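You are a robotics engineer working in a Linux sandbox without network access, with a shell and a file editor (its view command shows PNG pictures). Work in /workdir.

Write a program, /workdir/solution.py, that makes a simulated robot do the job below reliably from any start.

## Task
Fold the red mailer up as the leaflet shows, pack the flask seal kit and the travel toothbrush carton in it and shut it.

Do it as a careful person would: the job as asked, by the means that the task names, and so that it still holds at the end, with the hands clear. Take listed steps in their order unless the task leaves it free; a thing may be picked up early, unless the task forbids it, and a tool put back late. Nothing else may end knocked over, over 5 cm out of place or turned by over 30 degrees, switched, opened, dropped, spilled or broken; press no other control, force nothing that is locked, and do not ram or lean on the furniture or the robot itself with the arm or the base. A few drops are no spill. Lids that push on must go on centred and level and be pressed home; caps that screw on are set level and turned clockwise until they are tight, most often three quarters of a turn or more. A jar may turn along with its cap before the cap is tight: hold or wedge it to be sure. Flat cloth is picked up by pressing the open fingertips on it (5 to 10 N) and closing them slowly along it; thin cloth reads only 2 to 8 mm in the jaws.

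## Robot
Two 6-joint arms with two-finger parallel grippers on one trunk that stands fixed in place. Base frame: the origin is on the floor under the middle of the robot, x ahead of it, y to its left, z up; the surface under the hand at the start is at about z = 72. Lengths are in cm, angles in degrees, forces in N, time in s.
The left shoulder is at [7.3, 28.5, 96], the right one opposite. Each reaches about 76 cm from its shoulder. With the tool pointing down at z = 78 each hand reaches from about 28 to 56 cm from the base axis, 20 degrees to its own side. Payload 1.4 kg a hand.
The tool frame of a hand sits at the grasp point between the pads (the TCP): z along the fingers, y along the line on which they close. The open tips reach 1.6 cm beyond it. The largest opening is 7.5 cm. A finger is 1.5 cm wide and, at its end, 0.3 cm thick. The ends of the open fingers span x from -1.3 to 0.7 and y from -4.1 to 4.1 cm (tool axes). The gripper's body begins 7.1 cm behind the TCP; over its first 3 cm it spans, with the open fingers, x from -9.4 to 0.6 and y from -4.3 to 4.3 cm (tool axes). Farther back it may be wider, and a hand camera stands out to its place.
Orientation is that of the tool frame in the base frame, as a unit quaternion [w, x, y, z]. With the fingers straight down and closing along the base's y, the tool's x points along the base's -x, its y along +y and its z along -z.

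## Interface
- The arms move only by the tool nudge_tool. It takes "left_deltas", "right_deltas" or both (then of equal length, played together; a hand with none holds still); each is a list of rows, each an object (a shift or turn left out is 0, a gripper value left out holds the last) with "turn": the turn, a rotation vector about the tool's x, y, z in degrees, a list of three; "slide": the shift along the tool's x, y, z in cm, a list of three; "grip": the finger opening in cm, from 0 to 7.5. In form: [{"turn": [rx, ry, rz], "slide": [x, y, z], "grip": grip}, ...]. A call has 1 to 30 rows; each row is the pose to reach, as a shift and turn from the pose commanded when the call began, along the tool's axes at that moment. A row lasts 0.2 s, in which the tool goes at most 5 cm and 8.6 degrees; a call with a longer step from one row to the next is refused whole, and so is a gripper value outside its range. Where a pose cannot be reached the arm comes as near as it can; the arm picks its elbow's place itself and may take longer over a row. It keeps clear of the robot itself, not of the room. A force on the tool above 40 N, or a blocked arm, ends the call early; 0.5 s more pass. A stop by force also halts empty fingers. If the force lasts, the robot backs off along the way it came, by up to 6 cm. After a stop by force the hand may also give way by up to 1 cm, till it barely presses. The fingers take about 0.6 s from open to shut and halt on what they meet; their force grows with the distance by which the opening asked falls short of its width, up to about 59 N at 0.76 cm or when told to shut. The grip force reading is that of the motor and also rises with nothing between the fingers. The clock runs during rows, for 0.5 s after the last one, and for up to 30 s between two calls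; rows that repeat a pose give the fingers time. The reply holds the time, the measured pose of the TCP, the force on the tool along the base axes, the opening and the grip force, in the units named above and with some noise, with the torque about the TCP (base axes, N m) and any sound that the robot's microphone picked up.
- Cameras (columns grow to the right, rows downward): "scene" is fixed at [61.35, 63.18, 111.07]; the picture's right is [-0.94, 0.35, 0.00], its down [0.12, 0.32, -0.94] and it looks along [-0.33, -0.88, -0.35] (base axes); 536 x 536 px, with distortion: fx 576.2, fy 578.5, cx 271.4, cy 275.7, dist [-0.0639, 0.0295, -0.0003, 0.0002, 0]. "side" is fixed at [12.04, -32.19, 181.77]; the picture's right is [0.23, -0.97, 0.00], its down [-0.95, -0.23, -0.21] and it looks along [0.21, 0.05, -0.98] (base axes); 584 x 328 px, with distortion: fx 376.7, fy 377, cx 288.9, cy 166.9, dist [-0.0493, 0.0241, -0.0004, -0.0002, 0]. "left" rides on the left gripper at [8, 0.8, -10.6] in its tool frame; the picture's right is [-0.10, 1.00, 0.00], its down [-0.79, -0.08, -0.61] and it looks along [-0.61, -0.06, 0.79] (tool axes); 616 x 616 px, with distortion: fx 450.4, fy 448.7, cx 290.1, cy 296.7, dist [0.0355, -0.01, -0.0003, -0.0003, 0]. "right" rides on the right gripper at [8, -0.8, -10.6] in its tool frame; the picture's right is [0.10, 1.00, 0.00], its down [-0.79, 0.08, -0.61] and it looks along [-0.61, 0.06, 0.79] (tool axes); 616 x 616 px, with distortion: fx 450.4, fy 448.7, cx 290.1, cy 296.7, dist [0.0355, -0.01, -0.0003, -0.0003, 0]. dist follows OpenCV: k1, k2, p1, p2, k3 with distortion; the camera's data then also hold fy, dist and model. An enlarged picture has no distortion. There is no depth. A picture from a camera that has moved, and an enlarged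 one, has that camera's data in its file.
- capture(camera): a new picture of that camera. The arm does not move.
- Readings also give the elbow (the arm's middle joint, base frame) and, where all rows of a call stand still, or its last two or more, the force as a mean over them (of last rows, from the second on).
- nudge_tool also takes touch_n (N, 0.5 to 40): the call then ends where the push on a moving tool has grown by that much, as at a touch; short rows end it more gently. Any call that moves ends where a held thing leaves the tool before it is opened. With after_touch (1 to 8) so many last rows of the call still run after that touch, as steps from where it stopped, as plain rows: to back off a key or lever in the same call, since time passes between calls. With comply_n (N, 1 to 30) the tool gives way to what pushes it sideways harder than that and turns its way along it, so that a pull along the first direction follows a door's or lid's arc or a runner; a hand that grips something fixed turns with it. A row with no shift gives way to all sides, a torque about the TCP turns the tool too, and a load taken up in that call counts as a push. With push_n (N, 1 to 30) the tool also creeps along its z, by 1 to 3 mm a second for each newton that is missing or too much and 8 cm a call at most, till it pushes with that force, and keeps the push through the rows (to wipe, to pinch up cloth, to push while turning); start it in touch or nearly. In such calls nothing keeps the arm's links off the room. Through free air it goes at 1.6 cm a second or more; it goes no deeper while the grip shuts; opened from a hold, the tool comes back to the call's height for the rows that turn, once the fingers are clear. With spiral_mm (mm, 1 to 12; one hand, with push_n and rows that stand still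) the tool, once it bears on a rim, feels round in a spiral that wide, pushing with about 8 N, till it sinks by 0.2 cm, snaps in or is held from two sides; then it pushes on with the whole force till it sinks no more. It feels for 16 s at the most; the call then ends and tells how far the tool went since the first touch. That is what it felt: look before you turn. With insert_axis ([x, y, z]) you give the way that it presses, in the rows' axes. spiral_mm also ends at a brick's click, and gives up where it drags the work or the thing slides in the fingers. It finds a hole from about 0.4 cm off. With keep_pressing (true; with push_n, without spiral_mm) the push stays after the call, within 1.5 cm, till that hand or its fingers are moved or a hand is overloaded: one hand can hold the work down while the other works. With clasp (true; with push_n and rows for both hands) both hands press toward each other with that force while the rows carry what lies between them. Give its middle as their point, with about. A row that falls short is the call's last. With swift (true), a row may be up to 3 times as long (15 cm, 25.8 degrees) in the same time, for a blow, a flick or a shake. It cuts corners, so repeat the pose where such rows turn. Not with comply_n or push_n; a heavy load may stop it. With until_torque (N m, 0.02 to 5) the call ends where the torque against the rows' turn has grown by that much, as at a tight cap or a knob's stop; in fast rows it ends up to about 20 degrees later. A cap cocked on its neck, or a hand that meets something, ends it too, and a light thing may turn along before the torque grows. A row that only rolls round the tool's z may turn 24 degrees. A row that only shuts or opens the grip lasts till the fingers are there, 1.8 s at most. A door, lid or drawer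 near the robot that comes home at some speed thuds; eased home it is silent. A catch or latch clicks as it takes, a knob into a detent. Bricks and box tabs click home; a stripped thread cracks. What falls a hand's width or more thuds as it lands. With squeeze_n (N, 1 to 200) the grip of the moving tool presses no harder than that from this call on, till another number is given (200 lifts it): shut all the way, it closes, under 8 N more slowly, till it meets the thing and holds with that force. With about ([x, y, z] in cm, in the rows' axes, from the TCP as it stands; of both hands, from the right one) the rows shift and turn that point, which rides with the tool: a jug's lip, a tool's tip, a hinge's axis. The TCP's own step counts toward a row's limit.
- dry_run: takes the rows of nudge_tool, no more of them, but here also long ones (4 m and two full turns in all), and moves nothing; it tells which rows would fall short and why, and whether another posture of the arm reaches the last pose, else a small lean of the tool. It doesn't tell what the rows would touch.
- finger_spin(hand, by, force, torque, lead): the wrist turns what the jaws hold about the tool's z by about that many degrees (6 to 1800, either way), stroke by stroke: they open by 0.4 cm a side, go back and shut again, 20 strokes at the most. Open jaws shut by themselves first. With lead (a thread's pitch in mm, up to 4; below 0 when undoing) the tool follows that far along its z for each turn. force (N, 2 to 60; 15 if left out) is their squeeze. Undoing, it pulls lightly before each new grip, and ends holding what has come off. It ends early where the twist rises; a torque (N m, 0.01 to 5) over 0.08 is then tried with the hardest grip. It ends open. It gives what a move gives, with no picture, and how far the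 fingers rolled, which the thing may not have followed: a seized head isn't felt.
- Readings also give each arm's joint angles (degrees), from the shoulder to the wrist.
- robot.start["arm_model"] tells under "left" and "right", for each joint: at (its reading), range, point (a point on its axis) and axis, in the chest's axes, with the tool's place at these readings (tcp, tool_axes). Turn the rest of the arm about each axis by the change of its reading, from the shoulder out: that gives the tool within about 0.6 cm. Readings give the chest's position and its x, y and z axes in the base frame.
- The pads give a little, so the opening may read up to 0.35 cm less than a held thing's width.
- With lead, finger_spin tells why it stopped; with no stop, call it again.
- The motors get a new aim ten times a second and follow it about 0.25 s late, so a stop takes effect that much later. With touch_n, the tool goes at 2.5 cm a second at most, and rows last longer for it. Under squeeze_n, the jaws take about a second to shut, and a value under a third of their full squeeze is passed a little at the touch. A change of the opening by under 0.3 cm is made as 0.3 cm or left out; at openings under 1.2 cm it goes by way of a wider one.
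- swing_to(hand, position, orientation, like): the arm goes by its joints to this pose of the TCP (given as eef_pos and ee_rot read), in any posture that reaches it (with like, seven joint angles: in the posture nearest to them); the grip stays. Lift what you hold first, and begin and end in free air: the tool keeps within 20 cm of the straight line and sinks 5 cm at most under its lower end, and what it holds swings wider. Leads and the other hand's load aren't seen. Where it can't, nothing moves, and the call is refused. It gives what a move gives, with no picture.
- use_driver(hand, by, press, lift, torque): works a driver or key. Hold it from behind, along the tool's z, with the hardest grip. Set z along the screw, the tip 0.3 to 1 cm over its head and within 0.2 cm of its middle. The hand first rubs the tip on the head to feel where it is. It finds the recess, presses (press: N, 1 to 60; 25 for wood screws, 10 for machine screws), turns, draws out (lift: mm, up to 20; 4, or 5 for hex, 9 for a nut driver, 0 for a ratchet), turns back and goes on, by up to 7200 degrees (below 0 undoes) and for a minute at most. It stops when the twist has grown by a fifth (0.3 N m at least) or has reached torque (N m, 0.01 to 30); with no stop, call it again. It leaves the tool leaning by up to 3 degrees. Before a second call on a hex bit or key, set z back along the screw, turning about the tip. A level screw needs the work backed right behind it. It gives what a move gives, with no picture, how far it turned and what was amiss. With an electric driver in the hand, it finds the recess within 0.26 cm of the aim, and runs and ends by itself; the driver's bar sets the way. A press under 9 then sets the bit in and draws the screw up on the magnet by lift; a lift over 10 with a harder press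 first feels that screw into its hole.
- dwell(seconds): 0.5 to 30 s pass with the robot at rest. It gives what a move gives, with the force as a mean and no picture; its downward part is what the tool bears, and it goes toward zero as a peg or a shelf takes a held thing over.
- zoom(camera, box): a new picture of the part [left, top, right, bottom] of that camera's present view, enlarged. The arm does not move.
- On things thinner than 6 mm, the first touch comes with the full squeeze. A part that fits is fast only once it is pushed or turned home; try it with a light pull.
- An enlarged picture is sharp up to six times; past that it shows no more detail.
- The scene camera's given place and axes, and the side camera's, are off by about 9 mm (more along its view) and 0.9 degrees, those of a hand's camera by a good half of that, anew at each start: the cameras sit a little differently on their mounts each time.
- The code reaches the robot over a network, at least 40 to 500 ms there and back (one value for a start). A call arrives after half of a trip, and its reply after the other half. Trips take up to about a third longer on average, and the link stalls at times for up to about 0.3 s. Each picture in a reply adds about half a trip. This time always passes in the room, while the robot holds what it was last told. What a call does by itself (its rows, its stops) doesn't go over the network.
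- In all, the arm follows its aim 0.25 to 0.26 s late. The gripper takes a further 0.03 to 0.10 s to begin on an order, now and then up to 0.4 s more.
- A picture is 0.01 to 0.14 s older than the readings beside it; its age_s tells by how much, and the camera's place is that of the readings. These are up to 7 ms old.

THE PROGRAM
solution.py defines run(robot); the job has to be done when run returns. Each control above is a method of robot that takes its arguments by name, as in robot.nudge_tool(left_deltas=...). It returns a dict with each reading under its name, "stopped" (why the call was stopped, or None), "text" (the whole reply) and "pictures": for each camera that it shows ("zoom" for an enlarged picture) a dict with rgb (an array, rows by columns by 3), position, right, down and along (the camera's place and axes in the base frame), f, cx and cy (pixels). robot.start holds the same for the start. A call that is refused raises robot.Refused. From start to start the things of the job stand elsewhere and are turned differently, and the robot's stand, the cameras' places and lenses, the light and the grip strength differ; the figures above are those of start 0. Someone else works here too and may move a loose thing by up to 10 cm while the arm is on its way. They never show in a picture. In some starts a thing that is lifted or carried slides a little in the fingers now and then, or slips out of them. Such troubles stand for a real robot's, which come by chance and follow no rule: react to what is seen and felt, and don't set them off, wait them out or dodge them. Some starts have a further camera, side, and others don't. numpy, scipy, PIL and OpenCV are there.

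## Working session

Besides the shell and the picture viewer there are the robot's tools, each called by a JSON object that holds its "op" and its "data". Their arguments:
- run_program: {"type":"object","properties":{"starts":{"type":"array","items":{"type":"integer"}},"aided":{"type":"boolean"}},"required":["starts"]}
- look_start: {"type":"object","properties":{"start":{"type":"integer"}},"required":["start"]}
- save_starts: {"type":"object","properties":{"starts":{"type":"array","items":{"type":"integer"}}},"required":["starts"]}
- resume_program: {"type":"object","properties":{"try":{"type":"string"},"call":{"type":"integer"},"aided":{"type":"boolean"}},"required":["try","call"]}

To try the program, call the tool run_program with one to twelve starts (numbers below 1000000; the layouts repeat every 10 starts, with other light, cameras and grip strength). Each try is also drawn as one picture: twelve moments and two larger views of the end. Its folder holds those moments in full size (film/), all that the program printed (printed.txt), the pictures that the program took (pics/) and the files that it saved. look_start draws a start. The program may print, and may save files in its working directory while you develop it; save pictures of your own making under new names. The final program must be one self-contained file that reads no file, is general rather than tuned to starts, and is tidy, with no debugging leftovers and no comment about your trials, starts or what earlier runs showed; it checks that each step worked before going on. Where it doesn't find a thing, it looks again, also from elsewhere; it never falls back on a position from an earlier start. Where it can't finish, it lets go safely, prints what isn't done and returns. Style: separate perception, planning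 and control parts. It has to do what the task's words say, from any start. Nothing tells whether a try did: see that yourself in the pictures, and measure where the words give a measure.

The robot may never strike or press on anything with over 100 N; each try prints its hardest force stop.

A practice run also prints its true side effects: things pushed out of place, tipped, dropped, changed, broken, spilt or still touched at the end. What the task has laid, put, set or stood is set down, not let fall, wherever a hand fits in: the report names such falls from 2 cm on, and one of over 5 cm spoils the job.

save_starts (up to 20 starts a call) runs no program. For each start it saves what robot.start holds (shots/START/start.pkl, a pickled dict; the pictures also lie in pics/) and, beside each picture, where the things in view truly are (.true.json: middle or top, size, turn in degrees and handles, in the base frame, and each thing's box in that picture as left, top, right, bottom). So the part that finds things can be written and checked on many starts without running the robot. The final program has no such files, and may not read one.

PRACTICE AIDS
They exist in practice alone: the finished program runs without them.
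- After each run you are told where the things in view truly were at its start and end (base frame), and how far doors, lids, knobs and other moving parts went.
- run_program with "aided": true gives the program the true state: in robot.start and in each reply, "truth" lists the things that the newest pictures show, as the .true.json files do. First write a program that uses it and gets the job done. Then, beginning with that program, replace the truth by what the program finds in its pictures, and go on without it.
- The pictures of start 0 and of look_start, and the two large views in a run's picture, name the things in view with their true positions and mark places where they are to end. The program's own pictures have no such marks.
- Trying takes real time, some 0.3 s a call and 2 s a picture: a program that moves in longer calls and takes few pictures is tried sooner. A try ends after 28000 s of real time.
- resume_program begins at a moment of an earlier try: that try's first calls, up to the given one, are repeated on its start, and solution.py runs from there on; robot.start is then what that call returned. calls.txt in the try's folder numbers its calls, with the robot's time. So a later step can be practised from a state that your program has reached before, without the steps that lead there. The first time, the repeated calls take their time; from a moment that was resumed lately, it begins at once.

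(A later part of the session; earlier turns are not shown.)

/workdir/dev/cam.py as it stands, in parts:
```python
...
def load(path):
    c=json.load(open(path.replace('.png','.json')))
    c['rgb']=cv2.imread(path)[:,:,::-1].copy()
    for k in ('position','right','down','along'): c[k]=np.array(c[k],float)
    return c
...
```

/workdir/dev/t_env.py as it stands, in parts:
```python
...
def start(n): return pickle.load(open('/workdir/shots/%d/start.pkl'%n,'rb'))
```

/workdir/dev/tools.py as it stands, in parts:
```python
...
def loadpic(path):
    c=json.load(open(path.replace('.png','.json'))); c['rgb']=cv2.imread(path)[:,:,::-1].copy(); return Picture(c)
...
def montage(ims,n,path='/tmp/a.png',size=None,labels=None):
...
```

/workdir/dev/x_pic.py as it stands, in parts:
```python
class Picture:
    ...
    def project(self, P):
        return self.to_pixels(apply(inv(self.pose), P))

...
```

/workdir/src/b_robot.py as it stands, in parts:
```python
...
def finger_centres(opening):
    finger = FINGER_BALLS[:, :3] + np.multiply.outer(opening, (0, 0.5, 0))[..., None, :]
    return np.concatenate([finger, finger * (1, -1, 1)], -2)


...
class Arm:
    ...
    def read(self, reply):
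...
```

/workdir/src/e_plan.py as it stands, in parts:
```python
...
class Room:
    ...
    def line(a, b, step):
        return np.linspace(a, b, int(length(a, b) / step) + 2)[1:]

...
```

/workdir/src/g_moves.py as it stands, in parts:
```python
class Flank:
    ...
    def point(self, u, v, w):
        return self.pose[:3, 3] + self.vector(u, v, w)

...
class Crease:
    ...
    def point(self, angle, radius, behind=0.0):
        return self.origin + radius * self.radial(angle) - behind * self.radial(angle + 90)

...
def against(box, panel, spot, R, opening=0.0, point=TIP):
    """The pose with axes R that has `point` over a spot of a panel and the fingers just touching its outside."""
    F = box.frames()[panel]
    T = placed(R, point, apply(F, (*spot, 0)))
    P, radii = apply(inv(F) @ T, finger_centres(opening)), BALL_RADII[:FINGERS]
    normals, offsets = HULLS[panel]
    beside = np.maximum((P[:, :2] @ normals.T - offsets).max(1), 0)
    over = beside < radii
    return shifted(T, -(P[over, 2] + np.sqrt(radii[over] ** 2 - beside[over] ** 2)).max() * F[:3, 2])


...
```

View /tmp/a.png

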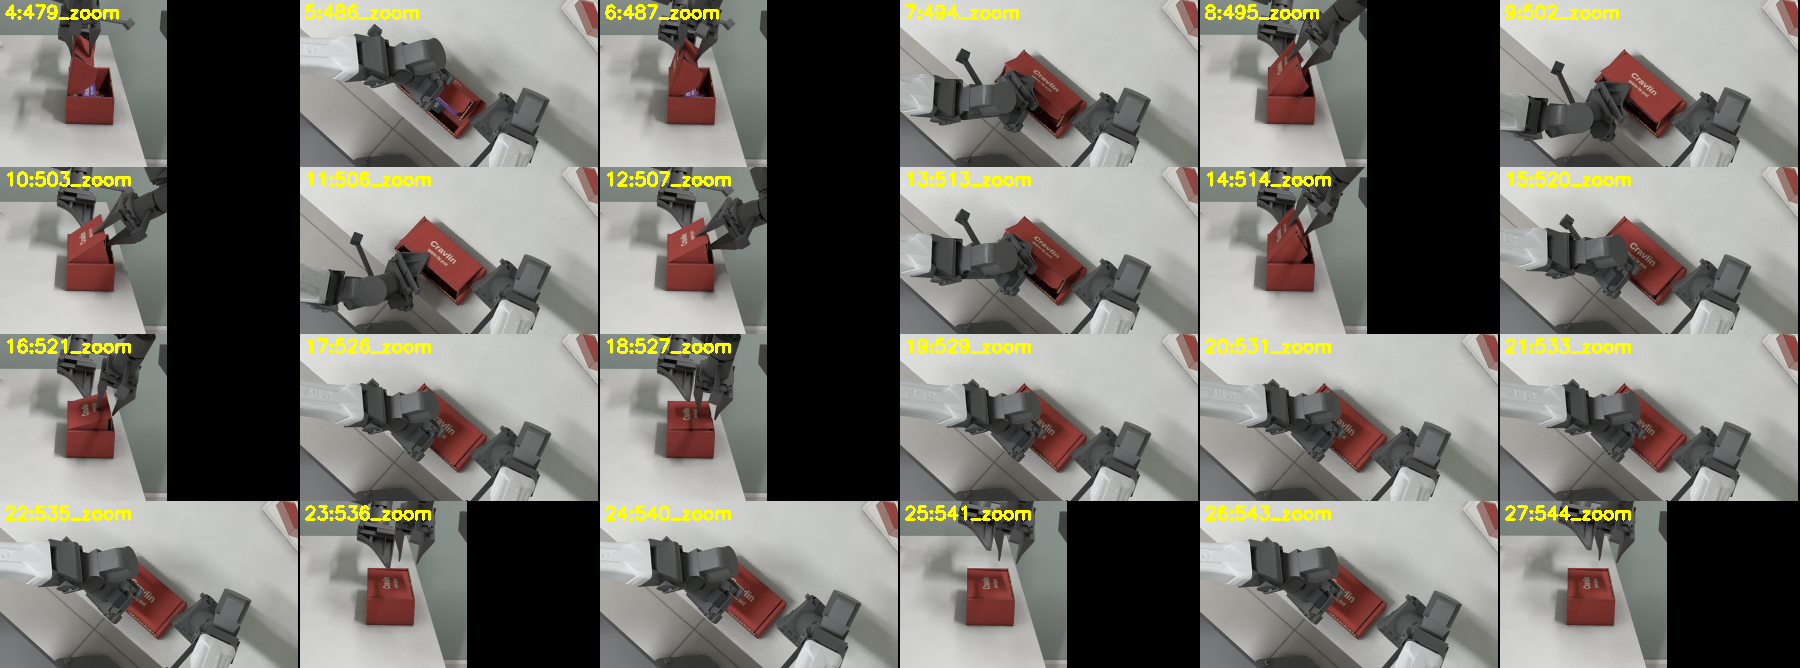

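```bash
cd /workdir; python3 - <<'E'
s=open('src/g_moves.py').read()
s=s.replace('''    """The pose with axes R that has `point` over a spot of a panel and the fingers just touching its outside."""''','''    """The pose with axes R that has `point` over a spot of a panel and that finger just touching its outside."""''')
s=s.replace("    over = beside < radii\n","    over = (beside < radii) & (finger_centres(opening)[:, 1] * point[1] >= 0)\n")
open('src/g_moves.py','w').write(s)
E
cat dev/x_pic.py dev/lib_fit0.py dev/a2.py dev/e1.py dev/tools.py; cut -c1-400 dev/s4.py
```

```text
class Picture:
    """A picture with its camera; `pose` maps camera axes (right, down, along) into the base frame."""

    def __init__(self, data):
        self.rgb = data['rgb']
        u, _, vt = np.linalg.svd(np.column_stack([data['right'], data['down'], data['along']]))
        self.given = pose(u @ vt, data['position'])
        self.pose = self.given.copy()
        self.f = np.array([data['f'], data.get('fy', data['f'])], float)
        self.c = np.array([data['cx'], data['cy']], float)
        dist = data.get('dist')
        self.dist = np.zeros(5) if dist is None else np.asarray(dist, float)
        self.h, self.w = self.rgb.shape[:2]

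    def to_pixels(self, Q):
        """Pixels of points given in the camera's axes."""
        depth = np.maximum(Q[..., 2], 0.5)
        x, y = Q[..., 0] / depth, Q[..., 1] / depth
        k1, k2, p1, p2, k3 = self.dist
        r2 = np.minimum(x * x + y * y, 1.5)
        radial = 1 + r2 * (k1 + r2 * (k2 + r2 * k3))
        xd = x * radial + 2 * p1 * x * y + p2 * (r2 + 2 * x * x)
        yd = y * radial + p1 * (r2 + 2 * y * y) + 2 * p2 * x * y
        return np.stack([xd, yd], -1) * self.f + self.c

    def project(self, P):
        return self.to_pixels(apply(inv(self.pose), P))

    def rays(self, pixels):
        K = np.array([[self.f[0], 0, self.c[0]], [0, self.f[1], self.c[1]], [0, 0, 1]])
        xy = cv2.undistortPoints(np.asarray(pixels, float).reshape(-1, 1, 2), K, self.dist).reshape(-1, 2)
        return np.column_stack([xy, np.ones(len(xy))]) @ self.pose[:3, :3].T

    def on_level(self, pixels, z):
        d = self.rays(pixels)
        return self.pose[:3, 3] + d * ((z - self.pose[2, 3]) / d[:, 2:3])

def _samples(step=0.35):
    out = {}
    for name, (_, _, _, outline) in PANELS.items():
        o = np.array(outline, float)
        P, N = [], []
        loops = [o]
        if name == 'base':
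            loops += [np.array([(s * 9.2 + du, dv) for du, dv in ((-.245, -1.08), (-.245, 1.08), (.245, 1.08), (.245, -1.08))]) for s in (1, -1)]
        for loop in loops:
            for a, b in zip(loop, np.roll(loop, -1, 0)):
                length = np.linalg.norm(b - a)
                n = max(1, int(length / step))
                for t in (np.arange(n) + .5) / n:
                    P.append(a + t * (b - a)); N.append((b - a) / length)
        out[name] = np.array(P), np.array(N)
    return out
SAMPLES = _samples()

def prepare(pic):
    f = cv2.GaussianBlur(pic.rgb.astype(np.float32), (0, 0), 0.8)
    total = f.sum(2) + 12
    pic.share = f[..., 0] / total
    pic.red = f[..., 0] - 0.55 * (f[..., 1] + f[..., 2])
    dark = ((total < 230) & (pic.share < 0.45)).astype(np.uint8)
    pic.dark = cv2.dilate(cv2.morphologyEx(dark, cv2.MORPH_OPEN, np.ones((9, 9), np.uint8)), np.ones((9, 9), np.uint8))

def sample(img, px):
    px = px.astype(np.float32)
    return cv2.remap(img, px[..., 0], px[..., 1], cv2.INTER_LINEAR, borderMode=cv2.BORDER_REPLICATE)

def flat_points():
    P, D = [], []
    for name, (p, d) in SAMPLES.items():
        for a, t in zip(p, d):
            o = a + 0.12 * np.array([t[1], -t[0]])
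            slot = abs(abs(o[0]) - 9.2) < .245 and abs(o[1]) < 1.08
            o2 = a + 0.42 * np.array([t[1], -t[0]])
            if slot or all(cv2.pointPolygonTest(np.array(v[3], np.float32), tuple(x), False) < 0 for v in PANELS.values() for x in (o, o2)):
                P.append([*a, CARD]); D.append([*t, 0])
    return np.array(P), np.array(D)
FP, FD = flat_points()

def fit_flat(pic, B, ranges=(60, 60, 40, 30, 20, 12, 8, 5, 4, 3)):
    prepare(pic)
    P = apply(B, FP); O = apply(B, FP + 0.05 * FD)
    T0 = pic.pose.copy(); x = np.zeros(6)
    def cam(x): return T0 @ pose(from_rotvec(x[3:]), x[:3])
    for R in ranges:
        pic.pose = cam(x)
        px = pic.project(P); t = pic.project(O) - px; t /= np.linalg.norm(t, axis=1)[:, None] + 1e-9
        n = np.c_[-t[:, 1], t[:, 0]]
        ok = (px > 4).all(1) & (px < [pic.w - 5, pic.h - 5]).all(1)
        k = np.arange(-R - 2, R + 3)
        line = px[ok, None] + k[None, :, None] * n[ok, None]
        red = sample(pic.red, line); share = sample(pic.share, line); dark = sample(pic.dark, line)
        g = (red[:, 1:-3] - red[:, 3:-1])
        good = (share[:, :-4] > .47) & (share[:, 4:] < .5) & (dark[:, 2:-2] == 0) & (g > 8)
        good[:, 1:-1] &= (g[:, 1:-1] >= g[:, :-2]) & (g[:, 1:-1] >= g[:, 2:]); good[:, 0] = good[:, -1] = False
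        cost = np.where(good, np.abs(k[2:-2]), 1e9); j = cost.argmin(1); i = np.arange(len(j)); has = good[i, j]
        i, j = i[has], j[has]
        sub = 0.5 * (g[i, j - 1] - g[i, j + 1]) / (g[i, j - 1] - 2 * g[i, j] + g[i, j + 1] - 1e-6)
        idx = np.flatnonzero(ok)[i]; tgt = px[idx] + (k[2:-2][j] + sub)[:, None] * n[idx]
        def res(x): return ((pic.to_pixels(apply(inv(cam(x)), P[idx])) - tgt) * n[idx]).sum(1)
        for it in range(4):
            r = res(x); J = np.array([(res(x + 1e-3 * e) - r) / 1e-3 for e in np.eye(6)]).T
            s = max(0.5, R / 4); w = 1 / (1 + (r / s) ** 2) / (s * s * 4)
            W = np.diag(1 / np.array([1.2] * 3 + [4.] * 3) ** 2)
            H = J.T @ (J * w[:, None]) + W
            x = x - np.linalg.solve(H, J.T @ (w * r) + W @ x)
    pic.pose = cam(x); r = res(x)
    return len(r), np.median(np.abs(r)), np.sqrt(np.diag(np.linalg.inv(H)))
exec(open('/workdir/dev/tools.py').read())
from scipy.optimize import least_squares
st=pickle.load(open('shots/4/start.pkl','rb'))
out=pickle.load(open('/tmp/cal4.pkl','rb'))
for side in ('left','right'):
    K=Kinematics(st['arm_model'][side],np.array(st['chest position']))
    D=[o for o in out if o[0]==side and o[7][:3].max()<0.14]
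    print(side,'fk vs reading',np.max([gap(K.chain(o[1])[0],o[2]) for o in D],0), 'mount',D[0][3][:3,3])
    def torque(q):
        T,pts,ax=K.chain(q)
        ms=[(1.5,(pts[1]+pts[2])/2,1),(1.0,(pts[2]+pts[3])/2,2),(0.4,pts[4],3),(1.0,apply(T,[-4.3,0,-10]),5)]
        return np.array([sum(m*np.cross(p-pts[i],[0,0,-.0981])@ax[i] for m,p,l in ms if l>=i) for i in range(6)])
    TQ=[torque(o[1]) for o in D]
    for mode in (0,1,2,3):
        def res(x,raw=False):
            r=[]
            for o,tq in zip(D,TQ):
                q=o[1]; dq=x[:6].copy()
                if mode>=1: dq=dq+x[12:18]*tq
                if mode>=3: dq=dq+x[24:30]*np.tanh(tq/0.05)
                T=K.chain(q+dq)[0]@inv(K.chain(q)[0])@o[2]
                if mode>=2: T=turn_about(K.point[0],[0,0,1],0)@pose(from_rotvec(x[18:21]),x[21:24]+K.point[0]-from_rotvec(x[18:21])@K.point[0])@T
                C=T@o[3]@pose(from_rotvec(x[9:12]),x[6:9])
                E=o[4]@inv(o[3]); C=C@inv(o[3])
                r.append(np.r_[C[:3,3]-E[:3,3],0.3*rotvec(C[:3,:3]@E[:3,:3].T)])
            return np.array(r) if raw else np.r_[np.ravel(r),0.02*x[:6],0.1*x[6:]]
        s=least_squares(res,np.zeros(30)); r=res(s.x,True)
        print(mode,'rms',np.sqrt((r**2).mean(0))/[1,1,1,.3,.3,.3],'dq',s.x[:6],'mount',s.x[6:12],'sag',s.x[12:18],'base',s.x[18:24],'bl',s.x[24:])
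        if mode==2: open('/workdir/dev/s4.py','a').write("CAL=globals().get('CAL',{}); CAL[%r]=%r\n"%(side,np.round(s.x,4).tolist()))
def run(robot):
    g=Rig(robot); rng=np.random.default_rng(1)
    c=np.array(g.box()[0])
    for a,sg in ((g.L,1),(g.R,-1)):
        home=a.meas.copy()
        k=0
        while k<22:
            p=c+[rng.uniform(-12,4),rng.uniform(-12,12),rng.uniform(8,18)]
            az=math.degrees(math.atan2(p[1]-30*sg,p[0]-6))
            R=rot([0,0,1],az)@rot([0,1,0],-rng.uniform(-10,45))@rot([1,0,0],rng.uniform(-30,30))@DOWN@rot([0,0,1],rng.uniform(-100,100))
            T=pose(R,p)
            q,e=a.kin.solve(T,[0,40,70,60,90,0])
            if e>0.05 or a.kin.margin(q)<5: continue
            cam=apply(T,[8,0,-10.6]); d=R@[-0.61,0,0.79]
            if d[2]>-0.6: continue
            hit=cam+d*(72-cam[2])/d[2]
            if np.linalg.norm(hit[:2]-c[:2]-[4,0])>14 or apply(T,[-9.4,0,-7])[2]<80: continue
            try: g.swing(a,T)
            except robot.Refused as e: log(e); continue
            k+=1
            g.dwell(0.5)
            g.shot(a.side)
            log(a.side,a.q,q,gap(a.meas,T),a.force)
        g.swing(a,home)
import sys,os,glob,json,pickle
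_d='/workdir/dev/'
exec(open(_d+'lib_geom.py').read()); exec(open(_d+'lib_box.py').read())
np.set_printoptions(suppress=True,linewidth=200,precision=2)
def loadpic(path):
    c=json.load(open(path.replace('.png','.json'))); c['rgb']=cv2.imread(path)[:,:,::-1].copy(); return Picture(c)
def rundir(n): return glob.glob('/workdir/runs/%03d_*'%n)[0]
def shots(n):
    d=rundir(n); S=pickle.load(open(glob.glob(d+'/**/shots.pkl',recursive=True)[0],'rb'))
    fs=[f for f in sorted(glob.glob(d+'/pics/*.png')) if not os.path.basename(f).startswith('000')]
    fs=fs[-len(S):]
    for s,f in zip(S,fs): s['file']=f
    return S
def draw(pic,B,angles,im=None,col=(0,255,0)):
    im=pic.rgb.copy() if im is None else im
    F=panel_frames(angles)
    for n,(p,_,_,o) in PANELS.items():
        o=np.array(o); P=[]
        for a,b in zip(o,np.roll(o,-1,0)): P+=[a+(b-a)*t for t in np.linspace(0,1,6)]
        P=np.c_[P,np.full(len(P),CARD)]
        px=pic.project(apply(B@F[n],P))
        cv2.polylines(im,[np.clip(px*16,-1e6,1e6).astype(np.int32)],True,col,1,cv2.LINE_AA,4)
    return im
def montage(ims,n,path='/tmp/a.png',size=None,labels=None):
    h=max(i.shape[0] for i in ims); w=max(i.shape[1] for i in ims)
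    if size: w,h=size
    out=[]
    for k,i in enumerate(ims):
        s=min(w/i.shape[1],h/i.shape[0]); i=cv2.resize(i,None,fx=s,fy=s,interpolation=cv2.INTER_AREA if s<1 else cv2.INTER_CUBIC)
        o=np.zeros((h,w,3),np.uint8); o[:i.shape[0],:i.shape[1]]=i[:h,:w]
        cv2.putText(o,str(labels[k] if labels else k),(4,18),0,.6,(255,255,0),2); out.append(o)
    while len(out)%n: out.append(out[0]*0)
    cv2.imwrite(path,np.vstack([np.hstack(out[i:i+n]) for i in range(0,len(out),n)])[:,:,::-1])

MODEL={'left': {'at': [-43.82, 24.37, 0.0, 83.59, 72.27, 91.29, -43.52], 'range': [[-148.0, 173.0], [-88.0, 118.0], [0.0, 0.0], [2.0, 175.0], [-88.0, 88.0], [2.0, 178.0], [-118.0, 118.0]], 'point': [[6.0, 30.0, -4.09], [7.44, 31.38, 0.0], [7.44, 31.38, 0.0], [15.3, 38.93, 24.05], [33.45, 56.34, 22.2], [36.28, 59.06, 14.79], [33.37, 56.37, 11.27]], 'axis': [[0.0, 0.0, -1.0], [-0.6924, 0.7215, 0.0],
CAMS={'scene': {'position': [46.81, 101.78, 118.1], 'right': [-0.9989, -0.0465, 0.0], 'down': [-0.0173, 0.3714, -0.9283], 'along': [0.0432, -0.9273, -0.3718], 'f': 673.2, 'cx': 271.4, 'cy': 275.7, 'fy': 675.8, 'dist': [-0.0639, 0.0295, -0.0003, 0.0002, 0.0], 'model': 'radial', 'age_s': 0.085, 'shape': (536, 536, 3)}, 'right': {'position': [28.02, -49.08, 103.72], 'right': [-0.0972, 0.9951, -0.0206
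CAL=globals().get('CAL',{}); CAL['left']=[-0.1551, -0.8044, 0.3417, -5.2051, -1.06, 0.8021, 0.2447, -0.0113, 1.0292, -0.0626, 0.438, 0.2151, 0.0, 0.0796, -0.0026, 0.1518, 0.2299, 0.0324, 0.3741, -0.8182, 0.0062, -2.0973, 0.1623, -0.0817, 0.0, 0.0, 0.0, 0.0, 0.0, 0.0]
CAL=globals().get('CAL',{}); CAL['right']=[-0.5022, 0.3746, -0.3884, 2.4277, -0.8009, -2.2503, -0.2048, 0.1464, 0.5237, -0.2951, 0.0689, 0.0159, -0.0, 0.0167, 0.0605, 0.3833, 0.4038, -0.025, -0.3632, -0.6931, -0.0201, 0.7917, 0.1237, -0.1155, 0.0, 0.0, 0.0, 0.0, 0.0, 0.0]
```

```bash
cd /workdir; for n in 0 1 2 3 4 5 6 7 8 9 10 11 12 13 14 15 16 17 18 19; do echo -n "$n: "; ls shots/$n/pics | grep png | tr '\n' ' '; echo; done; python3 - <<'E'
import pickle,numpy as np
for n in range(20):
    s=pickle.load(open(f'/workdir/shots/{n}/start.pkl','rb'))
    print(n,' | '.join('%s %s f%.0f %s'%(k,np.round(p['position']).astype(int).tolist(),p['f'],p['rgb'].shape[:2]) for k,p in s['pictures'].items()))
print({k:(v if k!='rgb' else 0) for k,v in s['pictures']['left'].items()})
E
```

```text
0: 000_left.png 000_right.png 000_scene.png 000_side.png 
1: 000_left.png 000_right.png 000_scene.png 000_side.png 
2: 000_left.png 000_right.png 000_scene.png 000_side.png 
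3: 000_left.png 000_right.png 000_scene.png 000_side.png 
4: 000_left.png 000_right.png 000_scene.png 000_side.png 
5: 000_left.png 000_right.png 000_scene.png 000_side.png 
6: 000_left.png 000_right.png 000_scene.png 000_side.png 
7: 000_left.png 000_right.png 000_scene.png 000_side.png 
8: 000_left.png 000_right.png 000_scene.png 000_side.png 
9: 000_left.png 000_right.png 000_scene.png 000_side.png 
10: 000_left.png 000_right.png 000_scene.png 000_side.png 
11: 000_left.png 000_right.png 000_scene.png 000_side.png 
12: 000_left.png 000_right.png 000_scene.png 000_side.png 
13: 000_left.png 000_right.png 000_scene.png 000_side.png 
14: 000_left.png 000_right.png 000_scene.png 000_side.png 
15: 000_left.png 000_right.png 000_scene.png 000_side.png 
16: 000_left.png 000_right.png 000_scene.png 000_side.png 
17: 000_left.png 000_right.png 000_scene.png 000_side.png 
18: 000_left.png 000_right.png 000_scene.png 000_side.png 
19: 000_left.png 000_right.png 000_scene.png 000_side.png 
0 scene [61, 63, 111] f576 (536, 536) | right [24, -29, 108] f450 (616, 616) | left [19, 2, 108] f450 (616, 616) | side [12, -32, 182] f377 (328, 584)
1 scene [9, 66, 105] f673 (536, 536) | right [22, -26, 104] f450 (616, 616) | left [20, 4, 103] f450 (616, 616) | side [13, -80, 162] f313 (328, 584)
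2 scene [-12, 71, 111] f673 (536, 536) | right [22, -15, 111] f450 (616, 616) | left [18, 8, 111] f450 (616, 616) | side [70, -10, 189] f367 (328, 584)
3 scene [-14, 118, 124] f673 (536, 536) | right [28, -17, 104] f450 (616, 616) | left [19, 46, 109] f450 (616, 616) | side [29, -26, 183] f418 (328, 584)
4 scene [47, 102, 118] f673 (536, 536) | right [28, -49, 104] f450 (616, 616) | left [21, 57, 105] f450 (616, 616) | side [27, -21, 185] f302 (328, 584)
5 scene [74, 66, 121] f445 (536, 536) | right [20, -19, 111] f450 (616, 616) | left [29, 15, 104] f450 (616, 616) | side [4, -16, 216] f418 (328, 584)
6 scene [4, 102, 125] f673 (536, 536) | right [22, -16, 111] f450 (616, 616) | left [18, 8, 110] f450 (616, 616) | side [69, -41, 175] f272 (328, 584)
7 scene [-2, 96, 116] f673 (536, 536) | right [25, -32, 108] f450 (616, 616) | left [20, 2, 104] f450 (616, 616) | side [38, 6, 179] f288 (328, 584)
8 scene [9, 85, 112] f673 (536, 536) | right [19, -8, 110] f450 (616, 616) | left [23, 14, 112] f450 (616, 616) | side [62, 4, 186] f379 (328, 584)
9 scene [17, 88, 124] f651 (536, 536) | right [19, -6, 111] f450 (616, 616) | left [28, 23, 104] f450 (616, 616) | side [-6, -14, 212] f418 (328, 584)
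10 scene [2, -2, 147] f269 (536, 536) | right [32, -34, 104] f450 (616, 616) | left [19, 2, 108] f450 (616, 616) | side [43, -42, 183] f242 (328, 584)
11 scene [75, 115, 132] f673 (536, 536) | right [13, -52, 113] f450 (616, 616) | left [22, 41, 109] f450 (616, 616) | side [-41, 47, 183] f418 (328, 584)
12 scene [79, 86, 126] f462 (536, 536) | right [22, -15, 107] f450 (616, 616) | left [20, 44, 110] f450 (616, 616) | side [8, -5, 190] f418 (328, 584)
13 scene [0, 77, 107] f673 (536, 536) | right [23, -12, 109] f450 (616, 616) | left [29, 14, 104] f450 (616, 616) | side [10, -10, 177] f418 (328, 584)
14 scene [33, 93, 108] f673 (536, 536) | right [25, -7, 104] f450 (616, 616) | left [27, 19, 107] f450 (616, 616) | side [31, -8, 182] f405 (328, 584)
15 scene [14, 72, 108] f673 (536, 536) | right [27, -19, 104] f450 (616, 616) | left [24, 10, 104] f450 (616, 616) | side [21, -26, 184] f418 (328, 584)
16 scene [57, 128, 124] f673 (536, 536) | right [26, -20, 104] f450 (616, 616) | left [27, 50, 104] f450 (616, 616) | side [11, 50, 171] f409 (328, 584)
17 scene [9, 91, 141] f673 (536, 536) | right [17, -60, 104] f450 (616, 616) | left [19, 2, 108] f450 (616, 616) | side [39, 14, 176] f262 (328, 584)
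18 scene [3, 91, 124] f673 (536, 536) | right [24, -11, 106] f450 (616, 616) | left [23, 55, 104] f450 (616, 616) | side [22, 7, 192] f382 (328, 584)
19 scene [5, 90, 107] f673 (536, 536) | right [25, -6, 104] f450 (616, 616) | left [24, 24, 108] f450 (616, 616) | side [62, 2, 184] f401 (328, 584)
{'position': array([ 24.3 ,  23.53, 108.03]), 'right': array([ 0.0958,  0.9954, -0.009 ]), 'down': array([ 0.7858, -0.0701,  0.6146]), 'along': array([ 0.6111, -0.0659, -0.7888]), 'f': 450.4, 'cx': 290.1, 'cy': 296.7, 'fy': 448.7, 'dist': array([ 0.0355, -0.01  , -0.0003, -0.0003,  0.    ]), 'model': 'radial', 'age_s': 0.032, 'rgb': 0}
```

```bash
cd /workdir; cat > /tmp/m.py <<'E'
exec(open('/workdir/dev/tools.py').read())
ims=[cv2.imread(f'/workdir/shots/{n}/pics/000_side.png')[:,:,::-1] for n in range(20)]
montage(ims,4,size=(480,270))
ims=[cv2.imread(f'/workdir/shots/{n}/pics/000_{c}.png')[:,:,::-1] for n in range(0,12) for c in ('left','right')]
montage(ims,6,path='/tmp/b.png',size=(310,310))
E
python3 /tmp/m.py
```

```text
(no output)
```

View /tmp/a.png

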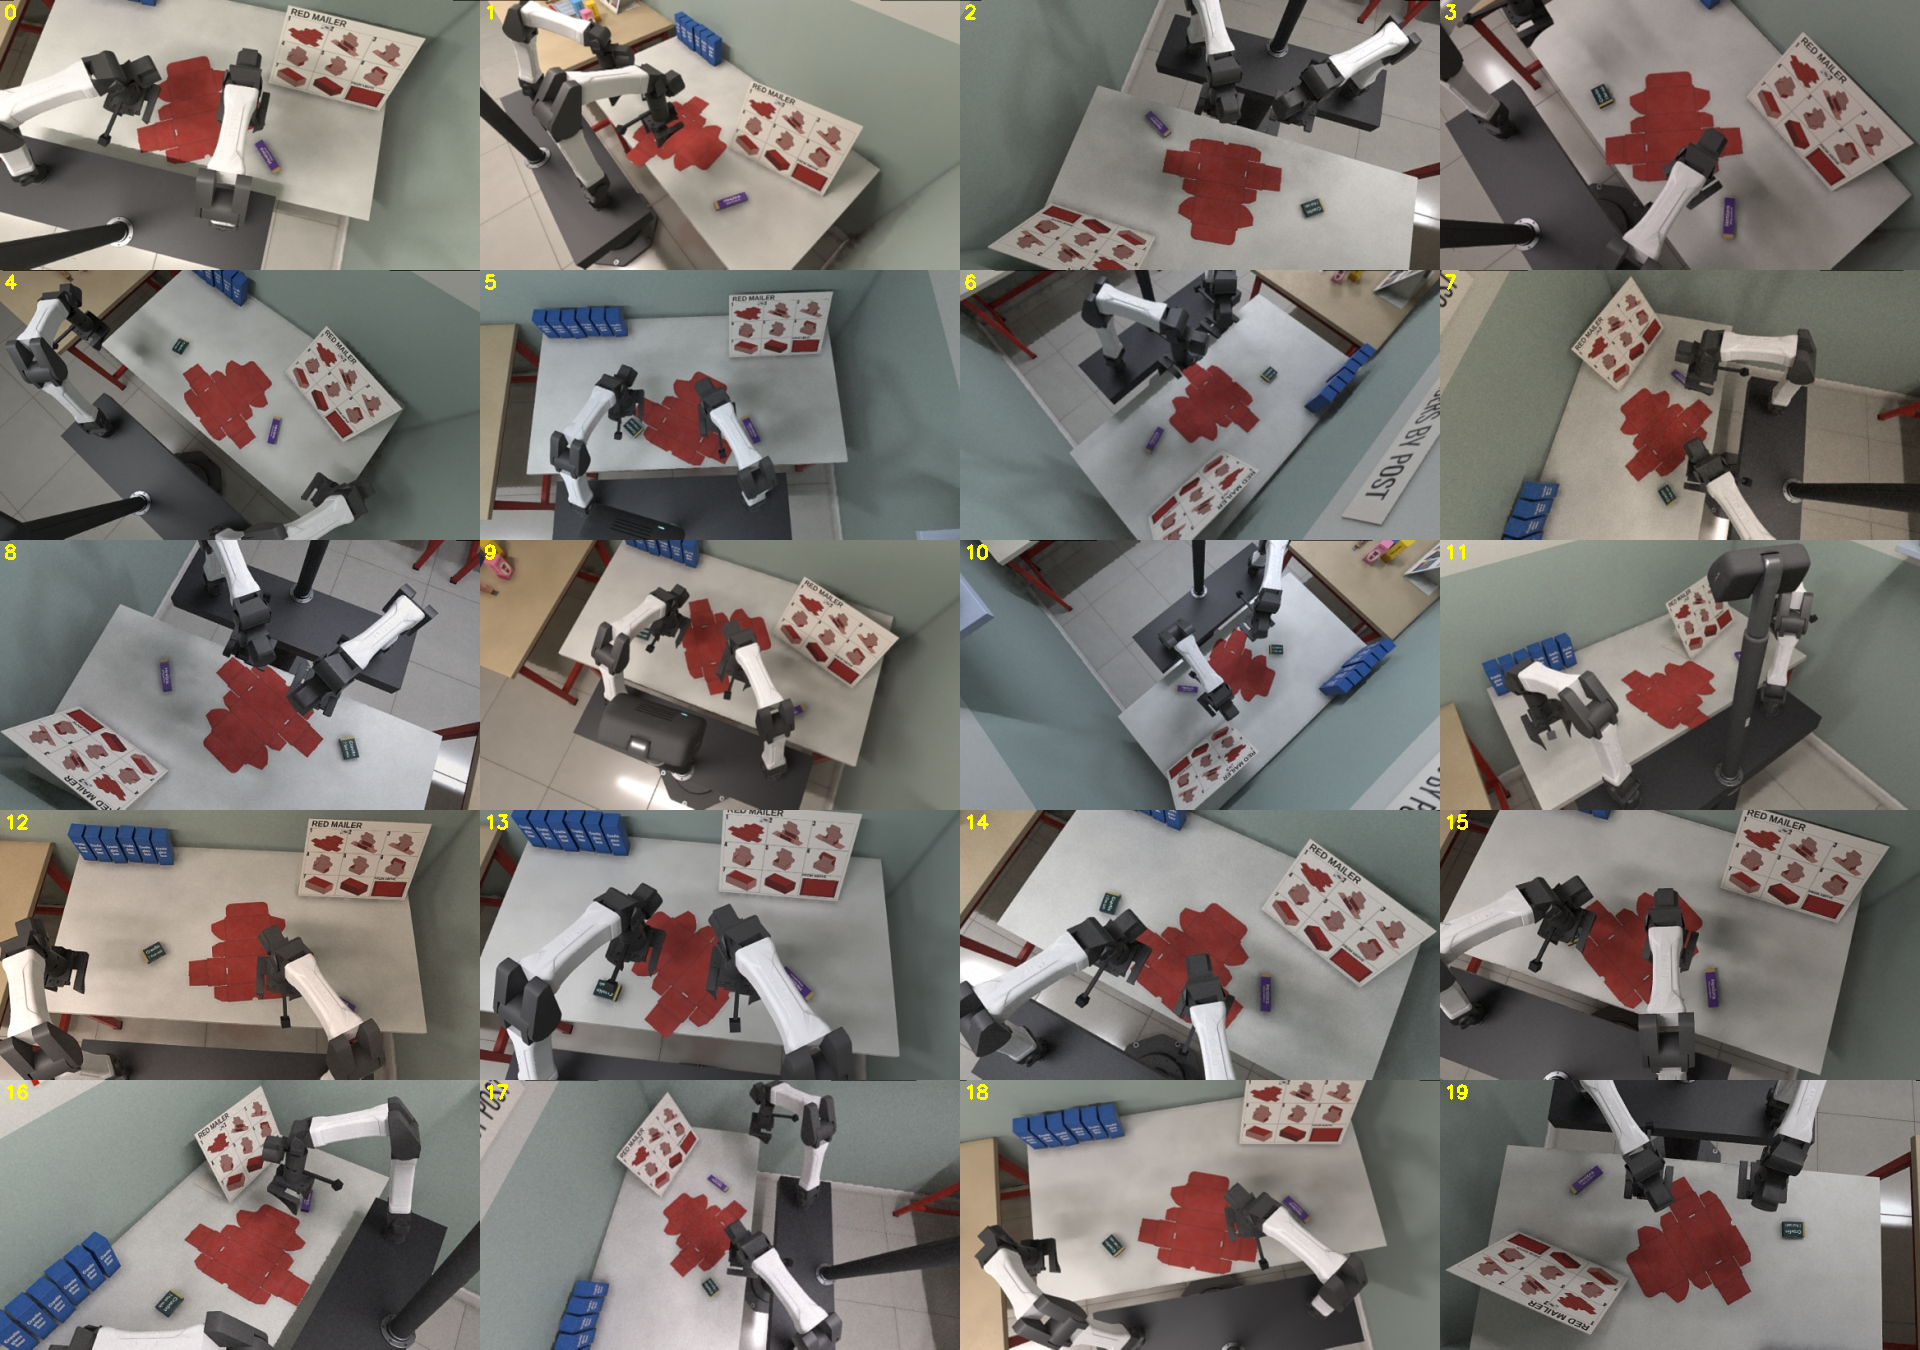

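View /tmp/b.png

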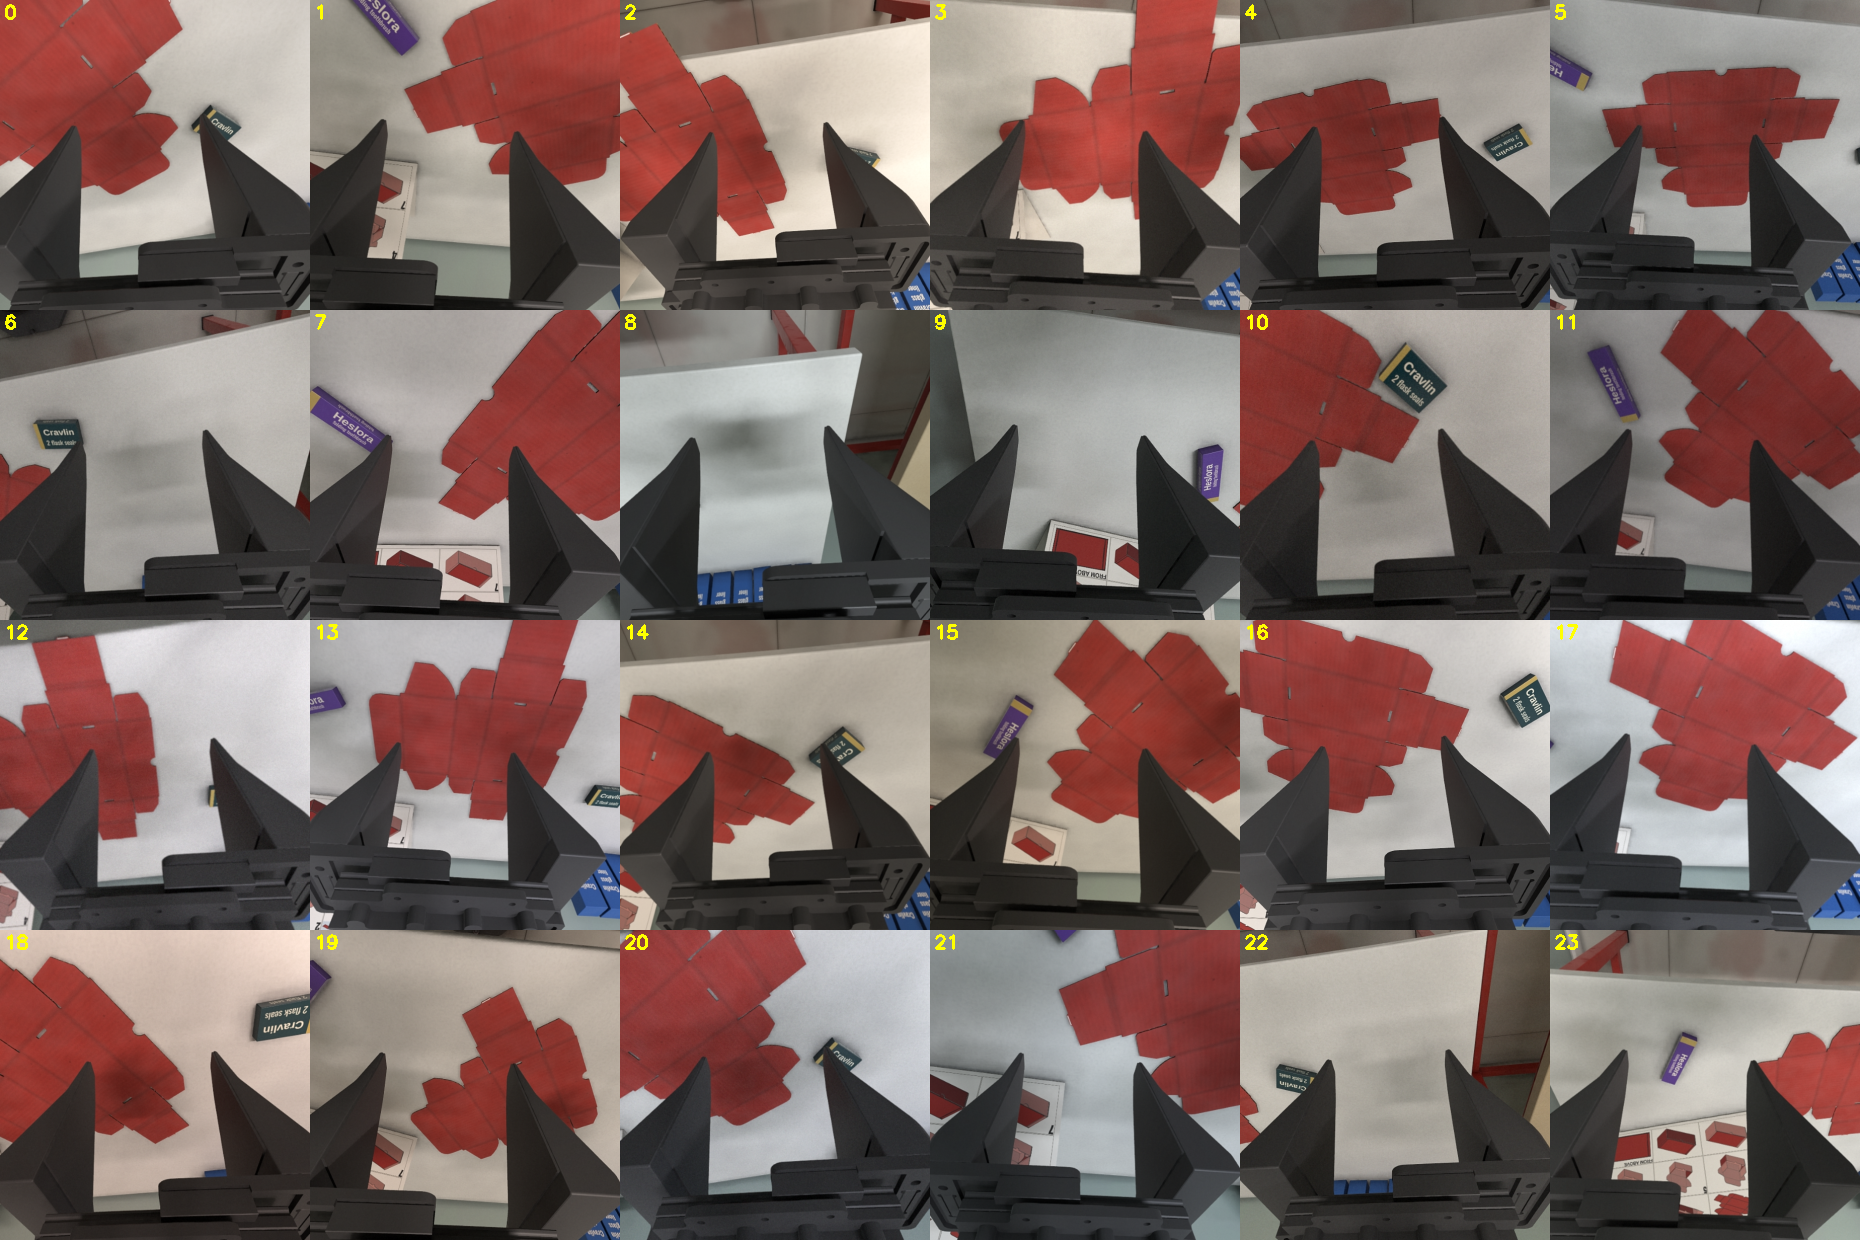

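```bash
cd /workdir; ls -la /tmp/cal4.pkl; cat dev/a1.py; sed 's/^        if mode==2: open.*$//' dev/a2.py > /tmp/a2.py; python3 /tmp/a2.py; python3 - <<'E'
import pickle,numpy as np
np.set_printoptions(suppress=True,linewidth=200,precision=3)
for n in (4,5,14):
    s=pickle.load(open(f'/workdir/shots/{n}/start.pkl','rb'))
    print(n,s['chest position'],s['chest axes'],s['arm_model']['left']['point'][0],s['arm_model']['right']['point'][0])
print([k for k in s if k not in('pictures','arm_model')])
E
```

```text
-rw-r--r-- 1 agent agent 29377 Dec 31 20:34 /tmp/cal4.pkl
exec(open('/workdir/dev/tools.py').read()); exec(open('/workdir/dev/lib_fit0.py').read())
S=shots(4)
B=pose(rot([0,0,1],-102.4),[45.6,6.1,72])
ims=[];out=[]
for s in S:
    p=loadpic(s['file']); n,m,sd=fit_flat(p,B); ims.append(draw(p,B,{}))
    T,q,_,_=s[s['cam'][0].upper()]
    M=inv(T)@p.given; Tt=p.pose@inv(M)
    print(s['cam'][0],n,'%.2f'%m,np.round(q),'dp',Tt[:3,3]-T[:3,3],'dr',np.round(rotvec(Tt[:3,:3]@T[:3,:3].T),1),'sd %.2f %.2f'%(sd[:3].max(),sd[3:].max()))
    out.append((s['cam'],q,T,M,p.pose,n,m,sd))
pickle.dump(out,open('/tmp/cal4.pkl','wb'))
left fk vs reading [0.08 0.16] mount [  7.97   0.79 -10.59]
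0 rms [0.31 0.31 0.23 0.29 0.47 0.31] dq [ 1.2  -2.97  5.07 -7.13 -0.07  1.69] mount [ 0.25  0.12  0.69 -0.43  0.19  0.11] sag [0. 0. 0. 0. 0. 0.] base [0. 0. 0. 0. 0. 0.] bl [0. 0. 0. 0. 0. 0.]
1 rms [0.18 0.25 0.17 0.56 0.52 0.34] dq [ 1.21 -4.7   4.62 -6.66 -0.11  1.71] mount [ 0.26  0.11  0.74 -0.26  0.21  0.11] sag [ 0.    0.17  0.15 -0.84  1.61  0.03] base [0. 0. 0. 0. 0. 0.] bl [0. 0. 0. 0. 0. 0.]
2 rms [0.05 0.06 0.03 0.07 0.08 0.12] dq [-0.16 -0.8   0.34 -5.21 -1.06  0.8 ] mount [ 0.24 -0.01  1.03 -0.06  0.44  0.22] sag [ 0.    0.08 -0.    0.15  0.23  0.03] base [ 0.37 -0.82  0.01 -2.1   0.16 -0.08] bl [0. 0. 0. 0. 0. 0.]
3 rms [0.05 0.06 0.03 0.06 0.08 0.11] dq [-0.17 -0.7   0.32 -5.01 -1.06  0.8 ] mount [ 0.25 -0.02  1.04 -0.06  0.44  0.21] sag [-0.    0.08 -0.    0.18  0.1   0.02] base [ 0.34 -0.85  0.01 -2.11  0.16 -0.06] bl [-0.   -0.03  0.01 -0.22  0.04  0.34]
right fk vs reading [0.1  0.18] mount [  7.89  -0.75 -10.54]
0 rms [0.13 0.14 0.1  0.29 0.23 0.14] dq [-1.    1.41 -1.8   2.86 -0.33 -3.01] mount [-0.1   0.18  0.56 -0.15 -0.24  0.01] sag [0. 0. 0. 0. 0. 0.] base [0. 0. 0. 0. 0. 0.] bl [0. 0. 0. 0. 0. 0.]
1 rms [0.1  0.14 0.09 0.32 0.19 0.14] dq [-1.    1.98 -2.56  2.71 -0.29 -2.98] mount [-0.11  0.15  0.58 -0.14 -0.16  0.02] sag [-0.   -0.05  0.12  0.64 -0.04 -0.04] base [0. 0. 0. 0. 0. 0.] bl [0. 0. 0. 0. 0. 0.]
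2 rms [0.05 0.04 0.03 0.11 0.07 0.11] dq [-0.5   0.37 -0.39  2.43 -0.8  -2.25] mount [-0.2   0.15  0.52 -0.3   0.07  0.02] sag [-0.    0.02  0.06  0.38  0.4  -0.02] base [-0.36 -0.69 -0.02  0.79  0.12 -0.12] bl [0. 0. 0. 0. 0. 0.]
3 rms [0.05 0.04 0.03 0.09 0.07 0.1 ] dq [-0.47  0.34 -0.32  2.29 -0.81 -2.22] mount [-0.21  0.14  0.54 -0.27  0.08  0.02] sag [-0.    0.02  0.05  0.42 -0.09 -0.02] base [-0.38 -0.7  -0.02  0.81  0.1  -0.1 ] bl [ 0.    0.01 -0.01  0.1   0.14 -0.34]
4 [-0.0, -0.01, 96.0] [[1.0, 0.0004, 0.0], [-0.0004, 1.0, 0.0], [0.0, 0.0, 1.0]] [6.0, 30.0, -4.09] [6.0, -30.0, -4.09]
5 [-0.01, -0.01, 96.0] [[1.0, 0.0, 0.0], [0.0, 1.0, 0.0], [0.0, 0.0, 1.0]] [6.0, 30.0, -4.09] [6.0, -30.0, -4.09]
14 [-0.02, -0.02, 96.01] [[1.0, 0.0, 0.0], [0.0, 1.0, 0.0], [0.0, 0.0, 1.0]] [6.0, 30.0, -4.09] [6.0, -30.0, -4.09]
['stopped', 'text', 't', 'left_eef_pos', 'left_ee_rot', 'left_wrist_force', 'left_moment', 'left_grip_width', 'left_finger_force', 'left_joint angles', 'left_elbow', 'right_eef_pos', 'right_ee_rot', 'right_wrist_force', 'right_moment', 'right_grip_width', 'right_finger_force', 'right_joint angles', 'right_elbow', 'chest position', 'chest axes']
```

```bash
cd /workdir; cat > /tmp/m.py <<'E'
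exec(open('/workdir/dev/tools.py').read())
X,Y=np.meshgrid(np.arange(110,5,-.4),np.arange(90,-95,-.4),indexing='ij')
P=np.stack([X,Y,0*X+72],-1)
ims=[]
for n in (0,1,12,3,4,5,6,17,8,9,10,11,2,13,14,15,16,7,18,19):
    p=loadpic(f'/workdir/shots/{n}/pics/000_side.png')
    px=p.project(P.reshape(-1,3)).reshape(*X.shape,2).astype(np.float32)
    im=cv2.remap(p.rgb,px[...,0],px[...,1],cv2.INTER_LINEAR)
    for y in (60,45,0,-45,-60): cv2.line(im,(int((90-y)/.4),0),(int((90-y)/.4),999),(0,255,0) if abs(y)!=45 else (0,255,255),1)
    for x in (30,60): cv2.line(im,(0,int((110-x)/.4)),(999,int((110-x)/.4)),(0,255,0),1)
    ims.append(im)
montage(ims,4,labels=(0,1,12,3,4,5,6,17,8,9,10,11,2,13,14,15,16,7,18,19))
E
python3 /tmp/m.py
```

```text
(no output)
```

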